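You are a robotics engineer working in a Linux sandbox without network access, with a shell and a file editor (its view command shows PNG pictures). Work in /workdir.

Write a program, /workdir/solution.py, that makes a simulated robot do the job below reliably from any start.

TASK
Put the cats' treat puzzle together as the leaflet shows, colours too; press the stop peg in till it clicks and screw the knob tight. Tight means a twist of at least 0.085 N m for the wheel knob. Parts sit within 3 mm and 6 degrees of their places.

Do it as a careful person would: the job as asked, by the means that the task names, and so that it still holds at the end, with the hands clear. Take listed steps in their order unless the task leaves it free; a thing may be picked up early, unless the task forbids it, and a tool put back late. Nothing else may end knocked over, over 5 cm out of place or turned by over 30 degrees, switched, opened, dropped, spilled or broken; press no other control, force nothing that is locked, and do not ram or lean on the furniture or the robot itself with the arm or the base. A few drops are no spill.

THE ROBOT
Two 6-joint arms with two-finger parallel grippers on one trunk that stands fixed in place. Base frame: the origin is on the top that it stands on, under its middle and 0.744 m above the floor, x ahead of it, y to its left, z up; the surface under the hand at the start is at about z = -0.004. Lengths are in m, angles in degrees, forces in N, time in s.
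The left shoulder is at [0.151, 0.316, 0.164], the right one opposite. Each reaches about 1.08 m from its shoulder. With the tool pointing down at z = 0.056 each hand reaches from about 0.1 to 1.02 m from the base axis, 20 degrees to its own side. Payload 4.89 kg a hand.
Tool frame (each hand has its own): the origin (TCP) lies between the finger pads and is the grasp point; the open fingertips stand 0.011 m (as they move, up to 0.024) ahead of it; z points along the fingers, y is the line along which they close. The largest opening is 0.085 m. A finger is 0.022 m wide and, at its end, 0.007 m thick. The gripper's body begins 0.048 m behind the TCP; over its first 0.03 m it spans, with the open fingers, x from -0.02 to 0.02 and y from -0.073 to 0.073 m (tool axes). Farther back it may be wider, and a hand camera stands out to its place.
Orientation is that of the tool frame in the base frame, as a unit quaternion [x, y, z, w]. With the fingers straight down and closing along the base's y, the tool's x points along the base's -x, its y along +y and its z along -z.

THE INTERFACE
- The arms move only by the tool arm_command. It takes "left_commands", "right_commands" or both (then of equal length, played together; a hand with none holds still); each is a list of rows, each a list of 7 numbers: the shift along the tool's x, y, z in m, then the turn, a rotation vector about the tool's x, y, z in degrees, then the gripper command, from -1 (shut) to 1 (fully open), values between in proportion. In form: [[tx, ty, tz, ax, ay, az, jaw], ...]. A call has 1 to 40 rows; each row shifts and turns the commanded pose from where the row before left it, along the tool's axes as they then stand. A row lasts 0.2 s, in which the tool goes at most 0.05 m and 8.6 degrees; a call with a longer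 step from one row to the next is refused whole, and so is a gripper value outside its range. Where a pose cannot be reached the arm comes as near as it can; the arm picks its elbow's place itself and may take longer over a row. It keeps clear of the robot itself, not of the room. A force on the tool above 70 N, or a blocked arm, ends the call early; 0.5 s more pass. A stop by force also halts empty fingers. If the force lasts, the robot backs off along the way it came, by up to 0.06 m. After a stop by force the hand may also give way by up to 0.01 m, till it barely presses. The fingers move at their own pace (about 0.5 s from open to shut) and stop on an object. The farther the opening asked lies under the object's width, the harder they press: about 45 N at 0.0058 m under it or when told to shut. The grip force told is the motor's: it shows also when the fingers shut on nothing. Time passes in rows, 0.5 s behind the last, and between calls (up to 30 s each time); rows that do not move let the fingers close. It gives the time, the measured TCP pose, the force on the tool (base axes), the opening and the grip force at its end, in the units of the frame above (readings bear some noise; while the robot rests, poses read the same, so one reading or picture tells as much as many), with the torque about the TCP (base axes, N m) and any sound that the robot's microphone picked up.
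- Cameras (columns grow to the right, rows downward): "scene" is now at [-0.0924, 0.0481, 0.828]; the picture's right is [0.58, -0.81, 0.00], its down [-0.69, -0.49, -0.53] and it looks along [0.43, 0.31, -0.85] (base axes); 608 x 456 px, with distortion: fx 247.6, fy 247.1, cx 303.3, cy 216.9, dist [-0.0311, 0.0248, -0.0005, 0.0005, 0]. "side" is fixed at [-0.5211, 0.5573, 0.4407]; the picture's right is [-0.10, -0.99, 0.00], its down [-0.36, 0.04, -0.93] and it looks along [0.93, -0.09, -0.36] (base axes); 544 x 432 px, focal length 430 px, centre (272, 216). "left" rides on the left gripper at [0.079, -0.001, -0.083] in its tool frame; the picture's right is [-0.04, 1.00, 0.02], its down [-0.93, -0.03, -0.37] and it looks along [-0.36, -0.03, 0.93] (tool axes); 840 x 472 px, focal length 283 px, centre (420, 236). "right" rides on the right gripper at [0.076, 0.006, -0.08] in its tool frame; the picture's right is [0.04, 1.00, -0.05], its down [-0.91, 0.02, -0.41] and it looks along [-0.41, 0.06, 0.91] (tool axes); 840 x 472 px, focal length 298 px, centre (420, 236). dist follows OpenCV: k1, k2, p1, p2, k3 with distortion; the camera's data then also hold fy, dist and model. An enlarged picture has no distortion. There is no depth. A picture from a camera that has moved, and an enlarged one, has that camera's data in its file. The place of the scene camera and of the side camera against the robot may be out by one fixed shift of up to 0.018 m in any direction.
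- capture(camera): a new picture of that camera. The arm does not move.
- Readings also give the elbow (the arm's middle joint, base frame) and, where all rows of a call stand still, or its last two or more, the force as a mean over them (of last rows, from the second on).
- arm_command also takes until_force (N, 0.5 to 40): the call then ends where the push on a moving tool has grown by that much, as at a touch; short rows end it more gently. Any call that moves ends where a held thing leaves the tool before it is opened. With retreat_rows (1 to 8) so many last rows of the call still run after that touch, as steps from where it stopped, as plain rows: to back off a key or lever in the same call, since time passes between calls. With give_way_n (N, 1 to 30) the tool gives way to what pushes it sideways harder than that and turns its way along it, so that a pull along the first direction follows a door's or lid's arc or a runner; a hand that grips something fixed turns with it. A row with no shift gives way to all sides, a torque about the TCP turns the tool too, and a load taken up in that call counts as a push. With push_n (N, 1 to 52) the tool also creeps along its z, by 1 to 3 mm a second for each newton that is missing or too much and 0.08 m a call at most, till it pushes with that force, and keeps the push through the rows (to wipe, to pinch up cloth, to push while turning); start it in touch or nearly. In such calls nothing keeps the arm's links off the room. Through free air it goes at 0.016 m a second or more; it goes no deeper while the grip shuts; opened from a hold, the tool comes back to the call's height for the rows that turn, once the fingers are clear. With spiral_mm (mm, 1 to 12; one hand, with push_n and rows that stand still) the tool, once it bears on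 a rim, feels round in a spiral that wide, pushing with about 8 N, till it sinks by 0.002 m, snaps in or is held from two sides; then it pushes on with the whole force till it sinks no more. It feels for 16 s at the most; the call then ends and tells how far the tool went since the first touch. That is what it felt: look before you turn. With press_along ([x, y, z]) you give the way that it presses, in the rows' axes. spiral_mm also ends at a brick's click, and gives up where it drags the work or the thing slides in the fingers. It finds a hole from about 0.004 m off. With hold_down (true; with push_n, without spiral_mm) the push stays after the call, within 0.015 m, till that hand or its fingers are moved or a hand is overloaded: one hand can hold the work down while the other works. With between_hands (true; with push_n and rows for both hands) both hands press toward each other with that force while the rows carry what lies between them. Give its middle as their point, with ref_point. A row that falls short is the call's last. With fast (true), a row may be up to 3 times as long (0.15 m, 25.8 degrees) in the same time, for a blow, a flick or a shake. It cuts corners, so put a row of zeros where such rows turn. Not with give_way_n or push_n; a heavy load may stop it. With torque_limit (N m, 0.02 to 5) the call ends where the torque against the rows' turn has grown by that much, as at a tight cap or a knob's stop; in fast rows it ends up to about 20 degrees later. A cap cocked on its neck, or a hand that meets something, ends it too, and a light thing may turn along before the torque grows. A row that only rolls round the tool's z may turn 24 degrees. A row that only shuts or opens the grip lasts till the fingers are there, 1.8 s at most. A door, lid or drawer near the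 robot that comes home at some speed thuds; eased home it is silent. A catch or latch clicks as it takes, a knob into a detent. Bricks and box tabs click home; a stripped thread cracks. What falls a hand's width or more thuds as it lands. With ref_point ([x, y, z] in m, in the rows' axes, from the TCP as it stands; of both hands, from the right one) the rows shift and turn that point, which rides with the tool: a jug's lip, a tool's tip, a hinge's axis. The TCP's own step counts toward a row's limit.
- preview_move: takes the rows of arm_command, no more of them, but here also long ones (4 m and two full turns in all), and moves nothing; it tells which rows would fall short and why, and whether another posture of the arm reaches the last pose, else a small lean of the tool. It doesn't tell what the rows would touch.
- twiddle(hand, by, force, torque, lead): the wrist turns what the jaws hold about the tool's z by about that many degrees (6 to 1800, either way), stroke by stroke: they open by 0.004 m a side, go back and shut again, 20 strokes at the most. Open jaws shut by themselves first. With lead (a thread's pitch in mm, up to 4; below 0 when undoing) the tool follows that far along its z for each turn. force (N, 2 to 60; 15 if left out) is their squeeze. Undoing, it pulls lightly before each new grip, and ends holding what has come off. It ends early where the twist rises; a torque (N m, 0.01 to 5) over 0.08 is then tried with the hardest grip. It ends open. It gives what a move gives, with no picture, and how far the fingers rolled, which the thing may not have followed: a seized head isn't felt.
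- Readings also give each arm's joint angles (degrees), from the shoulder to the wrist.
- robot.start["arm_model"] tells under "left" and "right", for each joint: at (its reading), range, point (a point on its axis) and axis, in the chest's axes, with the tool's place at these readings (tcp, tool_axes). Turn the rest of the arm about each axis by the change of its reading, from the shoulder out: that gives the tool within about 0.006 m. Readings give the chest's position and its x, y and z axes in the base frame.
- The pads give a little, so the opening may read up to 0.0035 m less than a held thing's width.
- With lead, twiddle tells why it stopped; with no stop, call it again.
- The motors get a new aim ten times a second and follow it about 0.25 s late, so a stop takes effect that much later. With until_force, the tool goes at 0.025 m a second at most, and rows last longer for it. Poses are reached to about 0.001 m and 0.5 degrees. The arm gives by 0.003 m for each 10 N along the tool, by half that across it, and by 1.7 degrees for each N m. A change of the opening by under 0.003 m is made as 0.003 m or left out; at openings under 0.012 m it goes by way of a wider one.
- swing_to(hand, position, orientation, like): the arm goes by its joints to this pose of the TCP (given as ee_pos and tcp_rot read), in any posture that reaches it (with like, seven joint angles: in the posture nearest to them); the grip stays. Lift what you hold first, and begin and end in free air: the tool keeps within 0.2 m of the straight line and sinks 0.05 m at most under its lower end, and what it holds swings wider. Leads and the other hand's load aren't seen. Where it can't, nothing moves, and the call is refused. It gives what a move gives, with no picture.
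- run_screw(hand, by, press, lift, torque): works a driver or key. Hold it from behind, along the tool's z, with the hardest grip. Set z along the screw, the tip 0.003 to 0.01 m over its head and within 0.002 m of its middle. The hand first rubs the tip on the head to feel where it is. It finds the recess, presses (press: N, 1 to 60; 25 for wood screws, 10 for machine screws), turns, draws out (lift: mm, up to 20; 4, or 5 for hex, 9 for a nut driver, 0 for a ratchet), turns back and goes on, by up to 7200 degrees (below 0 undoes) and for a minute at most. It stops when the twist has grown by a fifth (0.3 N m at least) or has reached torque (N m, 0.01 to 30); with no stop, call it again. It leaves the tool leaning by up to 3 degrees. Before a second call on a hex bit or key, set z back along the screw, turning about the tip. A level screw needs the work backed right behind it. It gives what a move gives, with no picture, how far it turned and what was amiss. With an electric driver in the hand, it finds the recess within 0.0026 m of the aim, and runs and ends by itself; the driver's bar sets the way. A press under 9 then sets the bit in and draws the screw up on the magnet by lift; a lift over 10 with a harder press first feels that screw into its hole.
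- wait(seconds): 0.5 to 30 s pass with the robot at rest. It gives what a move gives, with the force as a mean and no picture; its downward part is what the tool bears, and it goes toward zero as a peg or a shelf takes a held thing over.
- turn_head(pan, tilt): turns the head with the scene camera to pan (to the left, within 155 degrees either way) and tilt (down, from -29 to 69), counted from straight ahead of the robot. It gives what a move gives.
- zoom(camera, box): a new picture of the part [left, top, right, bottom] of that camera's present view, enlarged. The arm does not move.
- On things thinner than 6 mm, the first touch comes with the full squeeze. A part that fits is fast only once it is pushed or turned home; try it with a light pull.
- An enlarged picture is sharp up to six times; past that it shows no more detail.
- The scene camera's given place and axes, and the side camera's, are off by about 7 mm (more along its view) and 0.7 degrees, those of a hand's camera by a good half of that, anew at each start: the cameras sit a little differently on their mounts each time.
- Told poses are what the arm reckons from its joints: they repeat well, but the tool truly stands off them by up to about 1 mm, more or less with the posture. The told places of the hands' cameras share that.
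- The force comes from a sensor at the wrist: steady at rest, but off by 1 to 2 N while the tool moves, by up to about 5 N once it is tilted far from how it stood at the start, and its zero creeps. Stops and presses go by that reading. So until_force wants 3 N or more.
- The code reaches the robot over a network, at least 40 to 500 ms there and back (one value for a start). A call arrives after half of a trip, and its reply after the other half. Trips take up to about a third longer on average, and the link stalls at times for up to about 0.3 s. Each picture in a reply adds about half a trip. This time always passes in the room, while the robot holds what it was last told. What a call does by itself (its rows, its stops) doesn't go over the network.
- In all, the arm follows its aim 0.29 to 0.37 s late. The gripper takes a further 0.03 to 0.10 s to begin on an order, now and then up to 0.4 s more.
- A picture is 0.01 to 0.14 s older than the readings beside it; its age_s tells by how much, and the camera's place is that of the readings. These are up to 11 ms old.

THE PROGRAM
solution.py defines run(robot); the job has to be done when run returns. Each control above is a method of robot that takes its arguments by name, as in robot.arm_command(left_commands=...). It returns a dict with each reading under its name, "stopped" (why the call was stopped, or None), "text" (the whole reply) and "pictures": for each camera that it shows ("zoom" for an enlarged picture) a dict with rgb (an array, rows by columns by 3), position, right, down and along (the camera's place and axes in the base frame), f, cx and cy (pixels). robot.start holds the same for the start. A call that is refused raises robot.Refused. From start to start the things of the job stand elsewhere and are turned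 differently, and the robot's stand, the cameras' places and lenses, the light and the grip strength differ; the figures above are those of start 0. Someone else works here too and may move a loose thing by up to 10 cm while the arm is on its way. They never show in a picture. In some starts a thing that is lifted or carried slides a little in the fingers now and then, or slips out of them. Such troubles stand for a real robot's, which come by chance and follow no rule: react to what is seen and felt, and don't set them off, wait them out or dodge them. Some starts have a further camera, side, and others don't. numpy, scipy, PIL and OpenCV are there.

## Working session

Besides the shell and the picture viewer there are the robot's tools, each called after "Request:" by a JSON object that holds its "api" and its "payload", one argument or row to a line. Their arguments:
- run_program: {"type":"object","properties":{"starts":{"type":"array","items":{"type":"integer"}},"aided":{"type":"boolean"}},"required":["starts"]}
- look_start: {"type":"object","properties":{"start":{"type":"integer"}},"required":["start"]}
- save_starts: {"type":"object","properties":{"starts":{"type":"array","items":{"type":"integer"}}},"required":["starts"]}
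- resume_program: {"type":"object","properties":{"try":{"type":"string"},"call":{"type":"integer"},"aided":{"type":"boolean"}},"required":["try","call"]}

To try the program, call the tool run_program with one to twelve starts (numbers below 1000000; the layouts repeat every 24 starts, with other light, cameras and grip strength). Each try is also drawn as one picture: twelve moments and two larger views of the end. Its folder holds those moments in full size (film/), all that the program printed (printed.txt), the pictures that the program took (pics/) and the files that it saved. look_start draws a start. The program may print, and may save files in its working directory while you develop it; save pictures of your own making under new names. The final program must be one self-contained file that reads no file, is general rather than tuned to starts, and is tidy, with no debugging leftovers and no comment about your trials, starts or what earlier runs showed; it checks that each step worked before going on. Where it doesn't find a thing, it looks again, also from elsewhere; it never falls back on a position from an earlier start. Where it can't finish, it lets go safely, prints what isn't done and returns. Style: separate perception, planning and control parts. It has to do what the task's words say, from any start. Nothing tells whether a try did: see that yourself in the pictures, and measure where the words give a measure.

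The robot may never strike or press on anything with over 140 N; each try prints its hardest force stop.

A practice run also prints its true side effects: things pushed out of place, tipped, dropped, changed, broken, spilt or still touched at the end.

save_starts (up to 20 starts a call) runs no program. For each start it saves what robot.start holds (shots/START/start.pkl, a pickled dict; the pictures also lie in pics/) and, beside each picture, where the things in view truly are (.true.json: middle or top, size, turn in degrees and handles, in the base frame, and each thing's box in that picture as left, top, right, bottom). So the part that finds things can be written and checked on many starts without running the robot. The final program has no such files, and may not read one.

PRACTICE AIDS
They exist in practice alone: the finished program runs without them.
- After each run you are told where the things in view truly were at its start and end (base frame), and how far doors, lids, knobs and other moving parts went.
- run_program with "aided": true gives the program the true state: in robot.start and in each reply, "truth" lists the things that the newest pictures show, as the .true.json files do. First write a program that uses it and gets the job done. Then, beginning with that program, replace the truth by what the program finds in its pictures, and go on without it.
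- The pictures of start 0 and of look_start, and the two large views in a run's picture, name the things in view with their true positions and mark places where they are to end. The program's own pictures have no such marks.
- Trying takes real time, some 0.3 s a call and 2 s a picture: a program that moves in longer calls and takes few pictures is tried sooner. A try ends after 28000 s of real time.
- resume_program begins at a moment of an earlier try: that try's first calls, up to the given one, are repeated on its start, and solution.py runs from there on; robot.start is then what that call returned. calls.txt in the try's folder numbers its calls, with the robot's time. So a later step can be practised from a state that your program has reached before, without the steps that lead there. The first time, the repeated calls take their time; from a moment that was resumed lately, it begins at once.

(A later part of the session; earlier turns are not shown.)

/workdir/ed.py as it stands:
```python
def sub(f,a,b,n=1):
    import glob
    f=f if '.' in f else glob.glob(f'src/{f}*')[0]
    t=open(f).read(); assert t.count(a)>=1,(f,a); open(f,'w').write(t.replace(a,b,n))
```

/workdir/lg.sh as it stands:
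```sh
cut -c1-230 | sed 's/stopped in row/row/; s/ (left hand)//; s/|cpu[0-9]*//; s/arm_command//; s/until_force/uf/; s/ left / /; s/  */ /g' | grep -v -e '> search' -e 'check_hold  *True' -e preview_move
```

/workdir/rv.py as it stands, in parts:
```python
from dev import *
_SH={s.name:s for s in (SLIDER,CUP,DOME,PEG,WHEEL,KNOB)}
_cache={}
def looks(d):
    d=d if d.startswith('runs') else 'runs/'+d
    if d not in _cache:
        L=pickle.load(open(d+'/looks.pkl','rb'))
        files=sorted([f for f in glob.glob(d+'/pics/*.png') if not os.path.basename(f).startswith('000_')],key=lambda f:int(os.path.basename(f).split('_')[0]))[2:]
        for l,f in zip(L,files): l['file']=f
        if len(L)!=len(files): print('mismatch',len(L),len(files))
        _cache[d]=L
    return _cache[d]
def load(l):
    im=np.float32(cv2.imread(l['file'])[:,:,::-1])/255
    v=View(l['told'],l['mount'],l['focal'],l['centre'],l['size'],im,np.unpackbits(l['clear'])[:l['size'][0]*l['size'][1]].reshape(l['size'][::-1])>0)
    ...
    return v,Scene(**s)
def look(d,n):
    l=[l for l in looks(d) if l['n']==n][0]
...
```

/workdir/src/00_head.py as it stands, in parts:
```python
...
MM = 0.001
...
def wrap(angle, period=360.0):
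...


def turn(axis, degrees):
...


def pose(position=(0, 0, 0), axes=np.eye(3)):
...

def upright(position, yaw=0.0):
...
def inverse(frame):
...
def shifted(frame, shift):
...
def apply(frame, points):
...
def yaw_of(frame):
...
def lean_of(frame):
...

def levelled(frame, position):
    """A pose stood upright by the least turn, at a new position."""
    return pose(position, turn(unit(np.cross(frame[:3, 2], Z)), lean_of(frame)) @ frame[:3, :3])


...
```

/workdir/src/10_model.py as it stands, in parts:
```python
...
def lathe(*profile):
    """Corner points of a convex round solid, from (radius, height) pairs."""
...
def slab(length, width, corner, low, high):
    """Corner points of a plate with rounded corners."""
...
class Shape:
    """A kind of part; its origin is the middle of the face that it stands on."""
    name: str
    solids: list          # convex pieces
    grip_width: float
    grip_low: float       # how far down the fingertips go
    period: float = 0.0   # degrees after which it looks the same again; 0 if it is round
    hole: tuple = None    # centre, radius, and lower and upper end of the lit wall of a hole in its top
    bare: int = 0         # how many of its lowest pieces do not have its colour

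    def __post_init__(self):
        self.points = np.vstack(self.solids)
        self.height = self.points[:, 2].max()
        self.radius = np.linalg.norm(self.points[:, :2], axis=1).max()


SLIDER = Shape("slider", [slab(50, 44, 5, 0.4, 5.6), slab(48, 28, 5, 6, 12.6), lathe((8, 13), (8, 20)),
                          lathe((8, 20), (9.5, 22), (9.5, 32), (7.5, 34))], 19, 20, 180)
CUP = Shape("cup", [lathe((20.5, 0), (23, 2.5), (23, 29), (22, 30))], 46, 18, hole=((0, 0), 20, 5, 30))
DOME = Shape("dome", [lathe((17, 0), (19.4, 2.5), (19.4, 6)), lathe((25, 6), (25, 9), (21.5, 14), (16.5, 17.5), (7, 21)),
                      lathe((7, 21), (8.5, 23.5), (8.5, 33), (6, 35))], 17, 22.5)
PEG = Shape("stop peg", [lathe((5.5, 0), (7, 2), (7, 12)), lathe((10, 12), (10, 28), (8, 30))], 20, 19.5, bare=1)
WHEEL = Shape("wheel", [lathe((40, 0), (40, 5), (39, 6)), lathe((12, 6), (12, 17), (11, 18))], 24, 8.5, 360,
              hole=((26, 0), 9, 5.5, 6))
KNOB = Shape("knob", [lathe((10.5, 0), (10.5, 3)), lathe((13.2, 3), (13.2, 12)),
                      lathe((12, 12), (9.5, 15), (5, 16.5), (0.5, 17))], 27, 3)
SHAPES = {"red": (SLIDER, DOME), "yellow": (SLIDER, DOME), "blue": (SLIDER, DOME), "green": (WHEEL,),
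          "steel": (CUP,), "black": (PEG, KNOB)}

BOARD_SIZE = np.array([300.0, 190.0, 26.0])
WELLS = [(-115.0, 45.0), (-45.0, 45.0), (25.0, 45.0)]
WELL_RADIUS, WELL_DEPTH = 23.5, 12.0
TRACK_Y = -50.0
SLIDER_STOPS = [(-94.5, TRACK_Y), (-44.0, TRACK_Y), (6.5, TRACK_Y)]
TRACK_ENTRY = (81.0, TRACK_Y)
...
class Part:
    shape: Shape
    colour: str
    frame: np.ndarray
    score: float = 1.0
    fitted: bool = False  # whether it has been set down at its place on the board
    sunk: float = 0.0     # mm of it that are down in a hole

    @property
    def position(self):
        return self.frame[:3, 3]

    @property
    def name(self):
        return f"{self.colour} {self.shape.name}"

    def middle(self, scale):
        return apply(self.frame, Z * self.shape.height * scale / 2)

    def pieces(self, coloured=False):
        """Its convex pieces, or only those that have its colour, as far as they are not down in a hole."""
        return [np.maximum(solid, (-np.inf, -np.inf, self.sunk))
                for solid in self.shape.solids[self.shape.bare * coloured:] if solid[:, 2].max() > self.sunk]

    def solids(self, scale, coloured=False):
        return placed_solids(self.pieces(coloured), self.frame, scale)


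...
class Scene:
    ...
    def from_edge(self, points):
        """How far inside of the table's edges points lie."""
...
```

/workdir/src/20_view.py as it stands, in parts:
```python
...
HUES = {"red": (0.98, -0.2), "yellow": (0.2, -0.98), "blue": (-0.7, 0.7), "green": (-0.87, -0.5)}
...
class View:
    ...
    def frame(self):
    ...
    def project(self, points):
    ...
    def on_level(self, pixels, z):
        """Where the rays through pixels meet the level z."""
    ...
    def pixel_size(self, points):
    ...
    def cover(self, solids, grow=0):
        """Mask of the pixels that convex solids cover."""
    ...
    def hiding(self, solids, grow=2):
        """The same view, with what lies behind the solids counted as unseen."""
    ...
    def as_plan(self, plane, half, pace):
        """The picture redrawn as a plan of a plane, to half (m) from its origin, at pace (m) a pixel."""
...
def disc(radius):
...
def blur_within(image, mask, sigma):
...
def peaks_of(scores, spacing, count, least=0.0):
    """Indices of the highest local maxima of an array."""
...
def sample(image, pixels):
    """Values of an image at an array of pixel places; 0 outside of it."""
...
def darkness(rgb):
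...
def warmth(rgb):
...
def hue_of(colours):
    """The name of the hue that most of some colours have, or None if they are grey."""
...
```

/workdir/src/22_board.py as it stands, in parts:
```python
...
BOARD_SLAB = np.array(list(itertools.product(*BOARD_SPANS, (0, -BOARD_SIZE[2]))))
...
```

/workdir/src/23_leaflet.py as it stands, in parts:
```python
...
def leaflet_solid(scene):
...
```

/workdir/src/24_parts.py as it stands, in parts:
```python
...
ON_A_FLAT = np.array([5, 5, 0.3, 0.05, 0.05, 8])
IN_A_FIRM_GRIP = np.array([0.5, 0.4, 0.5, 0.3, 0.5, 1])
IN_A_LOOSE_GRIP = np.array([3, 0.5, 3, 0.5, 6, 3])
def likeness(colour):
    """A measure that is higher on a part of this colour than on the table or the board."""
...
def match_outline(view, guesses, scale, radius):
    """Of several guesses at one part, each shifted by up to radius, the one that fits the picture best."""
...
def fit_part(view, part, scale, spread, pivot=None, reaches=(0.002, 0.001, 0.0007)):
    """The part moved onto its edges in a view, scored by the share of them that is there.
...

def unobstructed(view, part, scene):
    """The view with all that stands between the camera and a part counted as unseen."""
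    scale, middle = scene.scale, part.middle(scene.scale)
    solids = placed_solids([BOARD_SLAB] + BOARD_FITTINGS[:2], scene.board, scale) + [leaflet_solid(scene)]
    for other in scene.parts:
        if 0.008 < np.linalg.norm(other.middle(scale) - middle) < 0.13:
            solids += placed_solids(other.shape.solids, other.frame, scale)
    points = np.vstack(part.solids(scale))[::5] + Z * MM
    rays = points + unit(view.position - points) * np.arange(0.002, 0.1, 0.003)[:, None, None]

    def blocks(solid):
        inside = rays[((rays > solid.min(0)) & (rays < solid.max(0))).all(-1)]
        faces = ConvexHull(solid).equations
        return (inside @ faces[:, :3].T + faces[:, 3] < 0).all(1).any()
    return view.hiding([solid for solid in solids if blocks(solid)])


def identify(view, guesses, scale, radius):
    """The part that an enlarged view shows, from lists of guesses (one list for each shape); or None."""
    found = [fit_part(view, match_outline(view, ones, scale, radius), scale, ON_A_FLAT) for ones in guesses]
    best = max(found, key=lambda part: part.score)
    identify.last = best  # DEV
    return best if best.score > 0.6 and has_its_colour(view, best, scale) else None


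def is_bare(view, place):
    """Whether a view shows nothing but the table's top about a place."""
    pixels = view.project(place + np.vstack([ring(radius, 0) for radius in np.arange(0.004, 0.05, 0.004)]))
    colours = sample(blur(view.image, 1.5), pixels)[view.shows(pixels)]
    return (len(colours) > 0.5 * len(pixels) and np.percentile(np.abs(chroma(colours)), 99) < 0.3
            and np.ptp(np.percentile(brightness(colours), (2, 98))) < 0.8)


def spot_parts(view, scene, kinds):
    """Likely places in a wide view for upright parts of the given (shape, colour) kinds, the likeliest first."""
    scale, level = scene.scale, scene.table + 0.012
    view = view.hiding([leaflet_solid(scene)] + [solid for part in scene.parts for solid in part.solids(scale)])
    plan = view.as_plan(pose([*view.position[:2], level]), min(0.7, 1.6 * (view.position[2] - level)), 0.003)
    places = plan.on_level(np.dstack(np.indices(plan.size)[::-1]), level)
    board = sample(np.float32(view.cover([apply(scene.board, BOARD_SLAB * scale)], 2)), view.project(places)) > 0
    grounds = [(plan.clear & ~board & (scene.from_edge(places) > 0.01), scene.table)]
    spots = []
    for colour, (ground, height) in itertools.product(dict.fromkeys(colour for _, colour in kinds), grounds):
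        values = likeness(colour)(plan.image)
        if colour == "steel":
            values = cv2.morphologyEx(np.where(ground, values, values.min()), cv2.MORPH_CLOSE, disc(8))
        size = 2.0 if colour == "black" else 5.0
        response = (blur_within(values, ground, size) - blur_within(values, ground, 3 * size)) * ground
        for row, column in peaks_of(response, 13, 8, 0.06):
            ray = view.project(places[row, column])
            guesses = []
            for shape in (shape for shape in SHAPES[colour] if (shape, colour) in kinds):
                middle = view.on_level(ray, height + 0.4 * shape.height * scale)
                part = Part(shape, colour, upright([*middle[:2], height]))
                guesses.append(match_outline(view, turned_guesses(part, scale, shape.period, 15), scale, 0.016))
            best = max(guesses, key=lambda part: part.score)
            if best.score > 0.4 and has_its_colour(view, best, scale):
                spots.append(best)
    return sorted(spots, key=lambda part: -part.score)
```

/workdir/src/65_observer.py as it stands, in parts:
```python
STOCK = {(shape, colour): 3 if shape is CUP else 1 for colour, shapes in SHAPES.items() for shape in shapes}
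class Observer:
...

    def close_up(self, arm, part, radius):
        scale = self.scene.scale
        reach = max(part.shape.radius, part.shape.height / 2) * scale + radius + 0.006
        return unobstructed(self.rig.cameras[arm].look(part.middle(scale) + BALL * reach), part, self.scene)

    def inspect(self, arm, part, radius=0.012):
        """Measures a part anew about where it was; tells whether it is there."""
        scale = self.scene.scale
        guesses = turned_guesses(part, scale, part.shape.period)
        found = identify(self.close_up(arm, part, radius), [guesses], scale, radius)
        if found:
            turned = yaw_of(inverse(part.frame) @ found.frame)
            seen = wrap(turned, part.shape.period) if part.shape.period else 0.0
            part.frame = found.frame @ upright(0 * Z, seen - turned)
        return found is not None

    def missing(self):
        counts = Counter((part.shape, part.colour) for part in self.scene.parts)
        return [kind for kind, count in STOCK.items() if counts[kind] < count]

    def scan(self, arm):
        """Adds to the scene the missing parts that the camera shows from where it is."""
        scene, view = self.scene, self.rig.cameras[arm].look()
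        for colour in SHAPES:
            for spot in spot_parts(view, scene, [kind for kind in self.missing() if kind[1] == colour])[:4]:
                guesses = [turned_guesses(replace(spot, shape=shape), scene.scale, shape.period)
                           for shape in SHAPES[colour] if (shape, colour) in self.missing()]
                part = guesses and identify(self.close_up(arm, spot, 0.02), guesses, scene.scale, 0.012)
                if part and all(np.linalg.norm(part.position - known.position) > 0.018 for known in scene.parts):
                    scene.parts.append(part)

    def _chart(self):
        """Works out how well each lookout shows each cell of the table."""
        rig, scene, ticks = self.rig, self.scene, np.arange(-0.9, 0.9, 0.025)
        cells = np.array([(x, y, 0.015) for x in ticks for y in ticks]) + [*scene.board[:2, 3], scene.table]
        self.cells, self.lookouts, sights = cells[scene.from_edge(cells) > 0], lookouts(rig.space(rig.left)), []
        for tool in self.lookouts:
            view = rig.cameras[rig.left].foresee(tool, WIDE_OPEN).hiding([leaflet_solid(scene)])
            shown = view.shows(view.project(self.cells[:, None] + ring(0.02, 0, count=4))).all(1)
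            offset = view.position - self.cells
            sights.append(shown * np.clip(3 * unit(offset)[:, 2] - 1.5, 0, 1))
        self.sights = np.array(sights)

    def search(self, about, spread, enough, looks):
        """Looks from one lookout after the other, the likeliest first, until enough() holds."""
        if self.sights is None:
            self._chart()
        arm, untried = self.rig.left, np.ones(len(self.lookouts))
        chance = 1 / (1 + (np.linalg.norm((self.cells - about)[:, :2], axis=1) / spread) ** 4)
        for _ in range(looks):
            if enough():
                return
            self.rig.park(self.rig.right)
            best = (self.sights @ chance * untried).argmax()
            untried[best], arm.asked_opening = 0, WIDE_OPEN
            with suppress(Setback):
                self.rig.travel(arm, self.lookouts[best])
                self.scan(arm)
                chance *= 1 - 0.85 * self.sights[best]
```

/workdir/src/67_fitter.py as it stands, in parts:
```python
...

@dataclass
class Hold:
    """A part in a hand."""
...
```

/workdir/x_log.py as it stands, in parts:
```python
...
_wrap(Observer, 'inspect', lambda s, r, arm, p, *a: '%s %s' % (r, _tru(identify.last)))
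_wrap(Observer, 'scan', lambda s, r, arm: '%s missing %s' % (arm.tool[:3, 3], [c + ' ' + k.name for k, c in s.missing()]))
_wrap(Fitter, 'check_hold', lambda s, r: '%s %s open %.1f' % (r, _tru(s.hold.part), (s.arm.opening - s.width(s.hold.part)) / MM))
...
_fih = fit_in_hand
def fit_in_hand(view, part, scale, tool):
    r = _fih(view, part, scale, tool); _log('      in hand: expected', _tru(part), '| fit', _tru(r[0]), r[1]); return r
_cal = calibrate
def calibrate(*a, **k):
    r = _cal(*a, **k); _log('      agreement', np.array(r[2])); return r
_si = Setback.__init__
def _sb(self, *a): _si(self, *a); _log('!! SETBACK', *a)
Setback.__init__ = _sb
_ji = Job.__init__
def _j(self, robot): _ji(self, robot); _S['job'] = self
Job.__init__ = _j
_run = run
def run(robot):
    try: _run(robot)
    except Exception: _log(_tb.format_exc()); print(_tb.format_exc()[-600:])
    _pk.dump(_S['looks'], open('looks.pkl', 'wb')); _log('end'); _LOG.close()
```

```bash
cd /workdir && cat t_dims.py | head -40; python3 - <<'E'
from rv import *
# refine dome knob from all dome close-ups
import itertools
data=[]
for l in looks('016_start4'):
    if l['by'][-1]=='close_up' and l['n']>=266:
        v,sc=load(l);p=[p for p in sc.parts if p.name=='red dome'][0]
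        data.append((l,unobstructed(v,p,sc),sc,p))
for top,r,ch in itertools.product((33,34,35),(8,8.5),(1.5,2.5,3.5)):
    sh=replace(DOME,solids=DOME.solids[:2]+[lathe((7,21),(r,23.5),(r,top-ch),(r-ch*.3,top-ch*.3),(r-ch,top))])
    out=[]
    for l,v,sc,p in data:
        q=replace(p,shape=sh)
        if 'check_hold' in l['by']:
            pv=l['tool']@pose(Z*.018);f=fit_part(v,q,sc.scale,IN_A_LOOSE_GRIP,pv);out.append((0,fit_part(v,q,sc.scale,IN_A_FIRM_GRIP,pv).score,lean_of(f.frame)))
        else: out.append((1,fit_part(v,q,sc.scale,ON_A_FLAT).score,0))
    o=np.array(out);print(top,r,ch,o[o[:,0]==0].mean(0)[1:],o[o[:,0]==1].mean(0)[1].round(3))
E
```

```text
# bundle adjustment of board dimensions
from dev import *
rows=[]
for d in sorted(glob.glob('runs/009_*')):
    sc,cam,V=dataset(d)
    groups=[[v for t,v,_ in V if t=='roll'],[v for t,v,_ in V if t=='over']]+[[v] for t,v,_ in V if t=='cal']
    b,s,ag=calibrate(groups,sc.board,sc.scale)
    E=[(g,k,e) for g,(grp,B) in enumerate(zip(groups,calibrate.boards)) for v in grp for k,e in enumerate(board_edges(v,B,s,0.001)[0])]
    v0=calibrate.values.copy();n=len(v0)
    spread=np.r_[[50]*4,10,[3]*3,[.4]*3,([.4]*3+[.04]*3)*len(groups)]
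    marks=np.array(WELLS+[h[0] for h in SMALL_HOLES]+[PAW[0]])
    def mod(k,P,p):
        P=P.copy()
        if k==0:
            P[:,2]-=(P[:,2]<-1)*p[0];P[:,0]+=np.sign(P[:,0])*(abs(P[:,0])>149.9)*p[1];P[:,1]+=np.sign(P[:,1])*(abs(P[:,1])>94.9)*p[2]
        if k==2:
            y=P[:,1]-TRACK_Y;P[:,2]+=p[3];P[:,1]+=np.sign(y)*np.where(abs(y)>25,p[4],p[5]);P[:,0]+=(P[:,0]>49)*p[6]
        if k==1 and len(P):
            i=np.linalg.norm(P[:,None,:2]-marks,axis=-1).argmin(1);r=unit(P[:,:2]-marks[i])
            P[:,:2]+=r*np.where(i<3,p[7],p[8])[:,None]+p[9:].reshape(-1,2)[i]
        return P
    def err(x):
        cam.mount[:]=small_pose(x[5:11]);B=sc.board@upright(x[:3]*MM,x[3]);S=sc.scale*(1+x[4]/100)
        Bs=[B@small_pose(o) for o in x[11:n].reshape(-1,6)]
        return np.concatenate([.5*softened(replace(e,points=mod(k,e.points,x[n:])).misfit(Bs[g],S),.5) for g,k,e in E]+[x[:n]/spread,x[n:]/1.0])
    x=least_squares(err,np.r_[v0,np.zeros(9+2*len(marks))],x_scale='jac',max_nfev=15).x
    print(d,x[:5].round(2),x[n:n+9].round(2));rows.append(x[n:])
m=np.mean(rows,0);print('thick,len,wid,railh,outer,inner,end,wellr,holer',m[:9].round(2));print(np.c_[marks,m[9:].reshape(-1,2).round(2)])
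33 8 1.5 [0.929 2.509] 0.995
33 8 2.5 [0.886 2.262] 0.94
33 8 3.5 [0.884 2.253] 0.959
33 8.5 1.5 [0.99  2.255] 0.995
33 8.5 2.5 [0.94  2.523] 0.994
33 8.5 3.5 [0.898 2.237] 0.947
34 8 1.5 [0.996 2.295] 0.997
34 8 2.5 [0.929 2.288] 0.993
34 8 3.5 [0.929 2.696] 0.962
34 8.5 1.5 [0.927 2.365] 0.952
34 8.5 2.5 [0.998 2.279] 0.994
34 8.5 3.5 [0.932 2.289] 0.991
35 8 1.5 [0.923 3.059] 0.943
35 8 2.5 [0.959 2.344] 0.977
35 8 3.5 [0.978 2.24 ] 0.994
35 8.5 1.5 [0.854 4.953] 0.92
35 8.5 2.5 [0.923 2.994] 0.94
35 8.5 3.5 [0.998 2.342] 0.983
```

```bash
cd /workdir && python3 - <<'E'
from ed import sub
def between(f,a,b,new):
    import glob
    f=glob.glob(f'src/{f}*')[0];t=open(f).read();i=t.index(a);j=t.index(b,i) if b else len(t)
    open(f,'w').write(t[:i]+new+t[j:])
open('ed.py','a').write('''
def between(f,a,b,new):
    import glob
    f=glob.glob(f'src/{f}*')[0];t=open(f).read();i=t.index(a);j=t.index(b,i) if b else len(t)
    open(f,'w').write(t[:i]+new+t[j:])
''')
between('00','def levelled','def gap','')
between('10','    bare: int = 0','SHAPES =','''    bare: int = 0         # how many of its lowest pieces do not have its colour
    falls: tuple = ()     # axis and angle of each way in which it can lie when it is not upright
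    tipping: float = 30.0  # degrees of lean from which it surely drops back on its foot

    def __post_init__(self):
        self.points = np.vstack(self.solids)
        self.height = self.points[:, 2].max()
        self.radius = np.linalg.norm(self.points[:, :2], axis=1).max()


SLIDER = Shape("slider", [slab(50, 44, 5, 0.4, 5.6), slab(48, 28, 5, 6, 12.6), lathe((8, 13), (8, 20)),
                          lathe((8, 20), (9.5, 22), (9.5, 32), (7.5, 34))], 19, 20, 180,
               falls=((X, 115), (Y, 95), (Y, 127)))
CUP = Shape("cup", [lathe((20.5, 0), (23, 2.5), (23, 29), (22, 30))], 46, 18, hole=((0, 0), 20, 5, 30),
            falls=((Y, 90), (Y, 180)))
DOME = Shape("dome", [lathe((17, 0), (19.4, 2.5), (19.4, 6)),
                      lathe((25, 6), (25, 9), (21.5, 14), (16.5, 17.5), (7, 21)),
                      lathe((7, 21), (8.5, 23.5), (8.5, 31.5), (7.6, 33.5), (5.5, 34.5))], 17, 22.5,
             falls=((Y, 126),))
PEG = Shape("stop peg", [lathe((5.5, 0), (7, 2), (7, 12)), lathe((10, 12), (10, 28), (8, 30))], 20, 19.5, bare=1,
            falls=((Y, 90), (Y, 180)), tipping=0)
WHEEL = Shape("wheel", [lathe((40, 0), (40, 5), (39, 6)), lathe((12, 6), (12, 17), (11, 18))], 24, 8.5, 360,
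              hole=((26, 0), 9, 5.5, 6))
KNOB = Shape("knob", [lathe((10.5, 0), (10.5, 3)), lathe((13.2, 3), (13.2, 12)),
                      lathe((12, 12), (9.5, 15), (5, 16.5), (0.5, 17))], 27, 3, falls=((Y, 90), (Y, 180)))
''')
sub('10','''    def middle(self, scale):''','''    @property
    def toppled(self):
        return lean_of(self.frame) > 45

    @property
    def period(self):
        """Degrees about the vertical after which it looks the same again."""
        return self.shape.period if abs(self.frame[2, 2]) > 0.98 else 360.0

    def middle(self, scale):''')
sub('10','''@dataclass
class Scene:''','''def resting(shape, scale, place, axes):
    """The pose of a part that has the given axes and touches a flat, with its middle over a place."""
    offset = np.r_[axes[:2, 2] * shape.height / 2, (shape.points @ axes[2]).min()]
    return pose(place - offset * scale, axes)


@dataclass
class Scene:''')
between('24','def fit_in_hand','def unobstructed','''def fit_in_hand(view, part, scale, tool):
    """A held part as a view shows it, and whether that is how it was thought to sit in the fingers."""
    pivot = tool @ pose(Z * 0.018)
    firm = fit_part(view, part, scale, IN_A_FIRM_GRIP, pivot)
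    loose = fit_part(view, part, scale, IN_A_LOOSE_GRIP, pivot, (0.006, 0.004, 0.002, 0.001, 0.0007))
    return (firm, True) if firm.score > max(0.55, loose.score - 0.15) else (loose, False)


def turned(part, scale, yaw):
    """The part, turned about the vertical through its middle."""
    middle = part.middle(scale)
    return replace(part, frame=upright(middle, yaw) @ shifted(part.frame, -middle))


def turned_guesses(part, scale, step=10.0):
    return [turned(part, scale, yaw) for yaw in np.arange(0, max(part.period, step), step)]


def bare_pixels(view, part, scale):
    """Mask of what a view shows of the pieces of a part that do not have its colour."""
    coloured = part.solids(scale, coloured=True)
    bare = view.cover(part.solids(scale)[:-len(coloured)]) & view.clear
    return bare if (view.position - part.position) @ part.frame[:3, 2] < 0 else bare & ~view.cover(coloured, 1)


def plausibility(view, part, scale):
    """A part's score, raised if it is upright, and if bare wood shows where it should."""
    wood = view.image[bare_pixels(view, part, scale)] if part.shape.bare else []
    evidence = np.clip(np.median(warmth(wood)) - 0.25, -0.15, 0.15) if len(wood) > 12 else 0.0
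    return part.score + evidence + 0.08 * (not part.toppled)


def has_its_colour(view, part, scale):
    solids = part.solids(scale, coloured=True)
    margin = max(1, int(0.0015 / view.pixel_size(part.position)))
    inside = view.image[view.cover(solids) & view.clear & ~bare_pixels(view, part, scale)]
    around = view.image[view.cover(solids, 3 * margin) & view.clear & ~view.cover(solids, margin)]
    if min(len(inside), len(around)) < 12:
        return False
    measure = likeness(part.colour)
    contrast = np.percentile(measure(inside), 75) - np.median(measure(around))
    if part.colour in HUES:
        return hue_of(inside) == part.colour and contrast > 0.2
    return hue_of(inside) is None and contrast > 0.1


''')
between('24','def identify','def is_bare','''def identify(view, guesses, scale, radius):
    """Of several guesses at a part, the one that an enlarged view shows within radius of its place; or None."""
    found = [fit_part(view, match_outline(view, turned_guesses(guess, scale), scale, radius), scale,
                      TOPPLED if guess.toppled else ON_A_FLAT) for guess in guesses]
    best = max(found, key=lambda part: plausibility(view, part, scale))
    identify.last = best  # DEV
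    return best if best.score > 0.6 and has_its_colour(view, best, scale) else None


''')
sub('24','IN_A_FIRM_GRIP =','TOPPLED = np.array([5, 5, 0.5, 2, 2, 8])\nIN_A_FIRM_GRIP =')
between('24','def spot_parts',None,'''def blobs(view, scene, colour):
    """Yields the pixel, and the level of the flat under it, of each patch that stands out in a colour."""
    scale, level = scene.scale, scene.table + 0.012
    plan = view.as_plan(pose([*view.position[:2], level]), min(0.7, 1.6 * (view.position[2] - level)), 0.003)
    places = plan.on_level(np.dstack(np.indices(plan.size)[::-1]), level)
    pixels = view.project(places)
    beside = sample(np.float32(view.cover([apply(scene.board, BOARD_SLAB * scale)], 2)), pixels) == 0
    on_top = sample(np.float32(view.cover([apply(scene.board, BOARD_SLAB * [1, 1, 0] * scale)])), pixels) == 1
    for ground, height in ((plan.clear & beside & (scene.from_edge(places) > 0.01), scene.table),
                           (plan.clear & on_top, scene.board[2, 3])):
        values = likeness(colour)(plan.image)
        if colour == "steel":
            values = cv2.morphologyEx(np.where(ground, values, values.min()), cv2.MORPH_CLOSE, disc(8))
        size = 2.0 if colour == "black" else 5.0
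        response = (blur_within(values, ground, size) - blur_within(values, ground, 3 * size)) * ground
        yield from ((pixels[row, column], height) for row, column in peaks_of(response, 13, 8, 0.06))


def guesses_at(view, scale, pixel, level, shape, colour):
    """Yields a part in each way in which it can rest on a level, placed so that it is seen at a pixel."""
    for axis, angle in ((Z, 0), *shape.falls):
        part = Part(shape, colour, resting(shape, scale, 0 * Z, turn(axis, angle)))
        place = view.on_level(pixel, level + 0.85 * part.middle(scale)[2])
        yield replace(part, frame=shifted(part.frame, [*place[:2], level]))


def spot_parts(view, scene, colour, shapes, expected=()):
    """For each spot in a wide view that may show a part of these shapes, the best guesses; the likeliest first."""
    scale, spots = scene.scale, []
    view = view.hiding([leaflet_solid(scene)])
    free = view.hiding([solid for part in scene.parts for solid in part.solids(scale)])
    groups = [(free, [guess for shape in shapes for guess in guesses_at(view, scale, pixel, level, shape, colour)])
              for pixel, level in blobs(free, scene, colour)] + [(view, [part]) for part in expected]
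    for seen, guesses in groups:
        found = [match_outline(seen, turned_guesses(guess, scale, 20), scale, 0.016) for guess in guesses]
        found = [replace(part, score=plausibility(seen, part, scale)) for part in found
                 if part.score > 0.36 and has_its_colour(seen, part, scale)]
        if found and max(part.score for part in found) > 0.46:
            spots.append(sorted(found, key=lambda part: -part.score))
    return sorted(spots, key=lambda guesses: -guesses[0].score)


''')
between('65','    def inspect','    def missing','''    def inspect(self, arm, part, radius=0.012):
        """Measures a part anew about where it was; tells whether it is there."""
        scale = self.scene.scale
        found = identify(self.close_up(arm, part, radius), [part], scale, radius)
        if found:
            yaw = yaw_of(found.frame @ inverse(part.frame))
            part.frame = turned(found, scale, (wrap(yaw, part.period) if part.period else 0.0) - yaw).frame
        return found is not None

''')
between('65','    def scan','    def _chart','''    def scan(self, arm, expected=()):
        """Adds to the scene the missing parts that the camera shows from where it is."""
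        scene, view = self.scene, self.rig.cameras[arm].look()
        for colour in dict.fromkeys(colour for _, colour in self.missing()):
            shapes = [shape for shape in SHAPES[colour] if (shape, colour) in self.missing()]
            for guesses in spot_parts(view, scene, colour, shapes, [p for p in expected if p.colour == colour])[:4]:
                guesses = [guess for guess in guesses if (guess.shape, colour) in self.missing()]
                part = guesses and identify(self.close_up(arm, guesses[0], 0.02), guesses, scene.scale, 0.012)
                if part and all(np.linalg.norm(part.position - known.position) > 0.015 for known in scene.parts):
                    scene.parts.append(part)

''')
sub('65','def search(self, about, spread, enough, looks):','def search(self, about, spread, enough, looks, expected=()):')
sub('65','self.scan(arm)\n','self.scan(arm, expected)\n')
sub('x_log.py',"lambda s, r, arm: '%s missing","lambda s, r, arm, *a: '%s missing")
E
cat > t_scan.py <<'E'
from rv import *
import time
def tname(p,T,s):
    t=min(T,key=lambda t:np.linalg.norm(t['centre']-p.middle(s)))
    d=np.linalg.norm(t['centre']-p.middle(s));ok=d<.012 and t['name'].endswith(p.shape.name.split()[-1]) and abs(t['tilt']-lean_of(p.frame))<20
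    return ok,t['name'],d
for d in sys.argv[1:]:
    for l in looks(d):
        if l['by'][-1]!='scan': continue
        v,sc=load(l);cnt=Counter((p.shape,p.colour) for p in sc.parts);miss=[k for k,c in STOCK.items() if cnt[k]<c];t0=time.time();out=[]
        for col in dict.fromkeys(c for _,c in miss):
            for g in spot_parts(v,sc,col,[s for s,c in miss if c==col]):
                p=g[0];ok,n,dist=tname(p,l['truth'],sc.scale)
                out.append(('' if ok else 'BAD(%s %.0f z%.0f)'%(n[-6:],dist/MM,(p.middle(sc.scale)[2]-sc.table)/MM))+'%s%s/%d:%.2f'%(col[0],p.shape.name[-3:],lean_of(p.frame),p.score))
        print(d,l['n'],'%.1fs'%(time.time()-t0),*out)
E
python3 t_scan.py 016_start0 016_start3 016_start5 | cut -c1-330
```

```text
016_start0 47 12.3s rome/0:0.86 rder/0:0.78 yome/0:0.85 yder/0:0.68 bome/0:0.71 bder/0:0.65 geel/0:0.61 scup/0:0.92 scup/0:0.89 BAD(at cup 24 z9)bnob/0:0.66
016_start0 61 2.1s scup/0:0.91 BAD(at cup 16 z9)bnob/0:0.59
016_start0 65 1.4s
016_start0 68 1.4s BAD( brush 59 z9)bnob/0:0.64 BAD( brush 73 z14)bnob/89:0.50
016_start0 73 1.1s
016_start0 76 1.3s
016_start0 79 0.7s bnob/0:0.54
016_start0 190 1.3s bpeg/89:0.59
016_start0 193 1.2s BAD( wheel 57 z16)bpeg/0:0.65
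016_start0 197 1.3s BAD(op peg 9 z16)bpeg/0:0.50
016_start0 201 0.7s
016_start0 204 1.3s BAD(op peg 14 z16)bpeg/0:0.48
016_start0 207 1.3s
016_start0 210 1.2s BAD(slider 40 z43)bpeg/0:0.73
016_start0 214 1.5s
016_start0 217 1.4s BAD( wheel 54 z16)bpeg/0:0.60 bpeg/89:0.55
016_start0 221 1.2s
016_start0 224 1.2s bpeg/89:0.61
016_start0 228 0.7s
016_start0 231 1.3s BAD( wheel 116 z10)bpeg/89:0.59 BAD(op peg 15 z16)bpeg/0:0.52
016_start0 235 1.2s
016_start0 238 1.2s BAD(slider 39 z43)bpeg/0:0.69
016_start0 242 1.3s
016_start0 245 1.3s BAD(op peg 26 z16)bpeg/0:0.55
016_start0 249 1.2s BAD( wheel 57 z16)bpeg/0:0.70
016_start0 253 1.3s
016_start0 256 0.6s
016_start0 259 1.2s BAD(op peg 14 z16)bpeg/0:0.51
016_start0 263 1.2s
016_start0 266 1.1s BAD(slider 33 z38)bpeg/89:0.76 bpeg/89:0.69 BAD( board 41 z38)bpeg/89:0.53
016_start0 270 1.5s
016_start3 47 10.9s rome/0:0.85 rder/0:0.80 yome/0:0.86 bder/0:0.77 bome/0:0.72 geel/0:0.75 scup/0:0.83 BAD(at cup 35 z9)bnob/0:0.64
016_start3 58 3.1s scup/0:0.88 scup/0:0.87 BAD(at cup 11 z16)bpeg/0:0.57 BAD(at cup 11 z16)bpeg/0:0.54
016_start3 63 3.4s yder/0:0.87 BAD( brush 66 z9)bnob/0:0.62 BAD( brush 40 z16)bpeg/180:0.51
016_start3 69 1.3s
016_start3 72 2.5s bpeg/0:0.68 BAD(l knob 7 z14)bnob/89:0.66
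016_start5 47 11.1s rder/0:0.77 BAD(l knob 231 z16)rome/0:0.47 yome/0:0.89 yder/0:0.67 bder/0:0.70 geel/0:0.66 scup/0:0.82 scup/0:0.79 scup/0:0.62 bpeg/0:0.92 bnob/0:0.83 BAD(l knob 202 z14)bpeg/180:0.70 BAD(l knob 200 z14)bpeg/180:0.64 BAD(at cup 11 z9)bpeg/89:0.59 BAD(at cup 24 z12)bnob/89:0.49 BAD(slider 31 z8)bnob/0:0.48
016_start5 61 0.4s rome/0:0.87 bome/0:0.77
```

```bash
cd /workdir && cat > t_black.py <<'E'
from rv import *
from t_scan import tname
E
sed -i 's/^for d in sys.argv\[1:\]:/for d in (sys.argv[1:] if __name__=="__main__" else []):/' t_scan.py; cat >> t_black.py <<'E'
rows=[]
for d in ('016_start0','016_start3','016_start4','016_start5','015_start1','015_start2'):
    for l in [l for l in looks(d) if l['by'][-1]=='scan'][:16]:
        v,sc=load(l);sc.parts=[p for p in sc.parts if p.colour!='black']
        for g in spot_parts(v,sc,'black',[PEG,KNOB]):
            p=g[0];ok,n,dist=tname(p,l['truth'],sc.scale);s=sc.scale
            so=p.solids(s,True);m=max(1,int(.0015/v.pixel_size(p.position)))
            ins=v.image[v.cover(so)&v.clear&~bare_pixels(v,p,s)];ar=v.image[v.cover(so,3*m)&v.clear&~v.cover(so,m)]
            rows.append((ok or (dist<.012 and n[-3:] in('peg','nob')),n[-6:],p.position[2]>sc.table+.02,p.score,*np.percentile(darkness(ins),(15,50,75))-np.median(darkness(ar)),np.median(darkness(ins)),np.median(warmth(ins)),np.median(warmth(ar))))
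for r in sorted(rows): print(int(r[0]),r[1],int(r[2]),' '.join('%5.2f'%x for x in r[3:]))
E
python3 t_black.py
```

```text
0  board 0  0.63  0.22  0.36  0.52  1.56  0.07  0.49
0  brush 0  0.50  0.03  0.36  1.45  1.23 -0.27 -0.28
0  brush 0  0.54  0.18  0.59  0.66  1.52 -0.25 -0.13
0  brush 0  0.55  0.08  0.28  0.64  1.67 -0.23 -0.31
0  brush 0  0.62  0.68  1.96  2.11  3.31 -0.10 -0.09
0  brush 0  0.64  0.45  2.35  2.42  3.36 -0.19 -0.25
0  brush 0  0.70  0.27  1.79  2.07  2.93 -0.24 -0.23
0  brush 1  0.51  0.12  0.32  1.00  1.80  0.08  0.19
0  brush 1  0.55  0.06  0.32  0.77  1.35 -0.10 -0.06
0  wheel 0  0.60 -0.11  0.19  0.52  1.35 -0.02 -0.02
0  wheel 0  0.65 -0.03  0.25  0.43  1.41 -0.04 -0.07
0 at cup 0  0.47 -0.08  0.21  0.33  1.06  0.20  0.14
0 at cup 0  0.49  0.11  0.33  0.86  1.30  0.25  0.24
0 at cup 0  0.54  0.06  0.20  0.31  1.72  0.21  0.16
0 at cup 0  0.54  0.27  0.56  0.72  1.78  0.23  0.19
0 at cup 0  0.57  0.35  0.80  0.92  1.80  0.23  0.19
0 at cup 0  0.58  0.22  0.46  0.62  1.70  0.16  0.15
0 at cup 0  0.58  0.24  0.48  0.68  1.18  0.11  0.08
0 at cup 0  0.59  0.34  0.61  0.86  1.18  0.30  0.23
0 at cup 0  0.59 -0.05  0.59  0.73  1.60  0.21  0.25
0 at cup 0  0.59  0.26  0.55  0.72  1.55  0.07  0.05
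0 at cup 0  0.64  0.36  0.61  0.71  1.38  0.18  0.16
0 at cup 0  0.66  0.27  0.52  0.85  1.33  0.06  0.00
0 at cup 0  0.67  0.50  0.74  0.90  1.20  0.02 -0.02
0 at cup 0  0.68  0.67  0.90  1.02  1.75  0.19  0.13
0 at cup 0  0.69  0.49  0.78  1.02  1.61  0.03  0.01
0 l knob 0  0.49  0.62  0.69  0.73  1.43 -0.21 -0.12
0 l knob 0  0.50  0.47  0.60  0.63  1.61 -0.17 -0.07
0 l knob 0  0.64  0.05  0.19  1.30  1.52  0.02  0.03
0 l knob 0  0.71  1.05  2.08  2.29  3.18 -0.05 -0.19
0 l knob 1  0.64 -0.39  0.10  0.93  1.39  0.18  0.30
0 l knob 1  0.70  0.38  0.92  1.26  1.91  0.33  0.29
0 op peg 0  0.74  0.21  0.77  1.37  1.76 -0.09 -0.11
0 slider 0  0.46 -0.06  0.15  0.69  1.31 -0.28 -0.16
0 slider 0  0.48  0.34  0.38  0.41  1.58 -0.25 -0.12
0 slider 0  0.48 -0.00  0.29  0.54  1.50 -0.05 -0.09
0 slider 0  0.48  0.06  0.28  0.84  0.87  0.25  0.10
0 slider 1  0.48 -0.21  0.00  0.08  1.09  0.24  0.41
0 slider 1  0.52 -0.05  0.14  0.77  1.22  0.03 -0.03
0 slider 1  0.58  0.14  0.30  0.41  1.39  0.31  0.63
0 slider 1  0.62  0.23  0.94  1.57  2.42  0.11  0.09
0 slider 1  0.73 -0.07  0.60  0.95  1.92 -0.55  0.31
0 w dome 0  0.51 -0.10  0.29  0.46  1.01  0.28  0.20
1 l knob 0  0.51 -0.12  0.30  0.50  1.77  0.00 -0.04
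1 l knob 0  0.54  0.18  0.52  1.06  1.63 -0.06 -0.11
1 l knob 0  0.55  0.01  0.82  1.63  2.07 -0.10 -0.13
1 l knob 0  0.57  0.08  0.37  0.49  1.69 -0.08 -0.15
1 l knob 0  0.66  0.16  0.49  0.64  1.95  0.14  0.07
1 l knob 0  0.67  0.07  0.30  0.52  1.53  0.05  0.00
1 l knob 0  0.81  0.19  0.61  0.72  1.71 -0.05 -0.10
1 l knob 0  0.83  0.36  0.66  1.10  1.46  0.11  0.05
1 l knob 0  0.86  0.42  0.78  1.49  1.62  0.00 -0.05
1 op peg 0  0.48 -0.01  0.14  0.45  1.55 -0.02 -0.05
1 op peg 0  0.50 -0.18  0.41  0.49  1.84 -0.02 -0.05
1 op peg 0  0.53  0.12  0.27  0.36  1.40 -0.05 -0.12
1 op peg 0  0.55  0.12  0.33  0.43  1.62 -0.02  0.02
1 op peg 0  0.55  0.15  0.49  0.76  1.74  0.00 -0.01
1 op peg 0  0.56  0.20  0.38  0.55  1.72  0.00  0.00
1 op peg 0  0.56  0.22  0.50  0.66  1.48 -0.04 -0.09
1 op peg 0  0.59  0.11  0.29  0.38  1.66  0.00  0.09
1 op peg 0  0.68  0.15  0.38  0.43  1.70 -0.02 -0.12
1 op peg 0  0.68  0.11  0.26  0.65  1.61  0.16  0.07
1 op peg 0  0.71  0.07  0.58  1.08  1.93  0.03  0.04
1 op peg 0  0.81  0.27  0.47  0.70  1.69  0.10  0.04
1 op peg 0  0.81  0.20  0.62  0.69  1.87 -0.02 -0.05
1 op peg 0  0.90  0.30  0.94  1.40  1.60 -0.02 -0.05
1 op peg 0  0.92  0.39  0.65  0.94  1.49  0.13  0.06
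1 op peg 0  0.94  0.26  0.60  0.84  1.74 -0.03 -0.08
```

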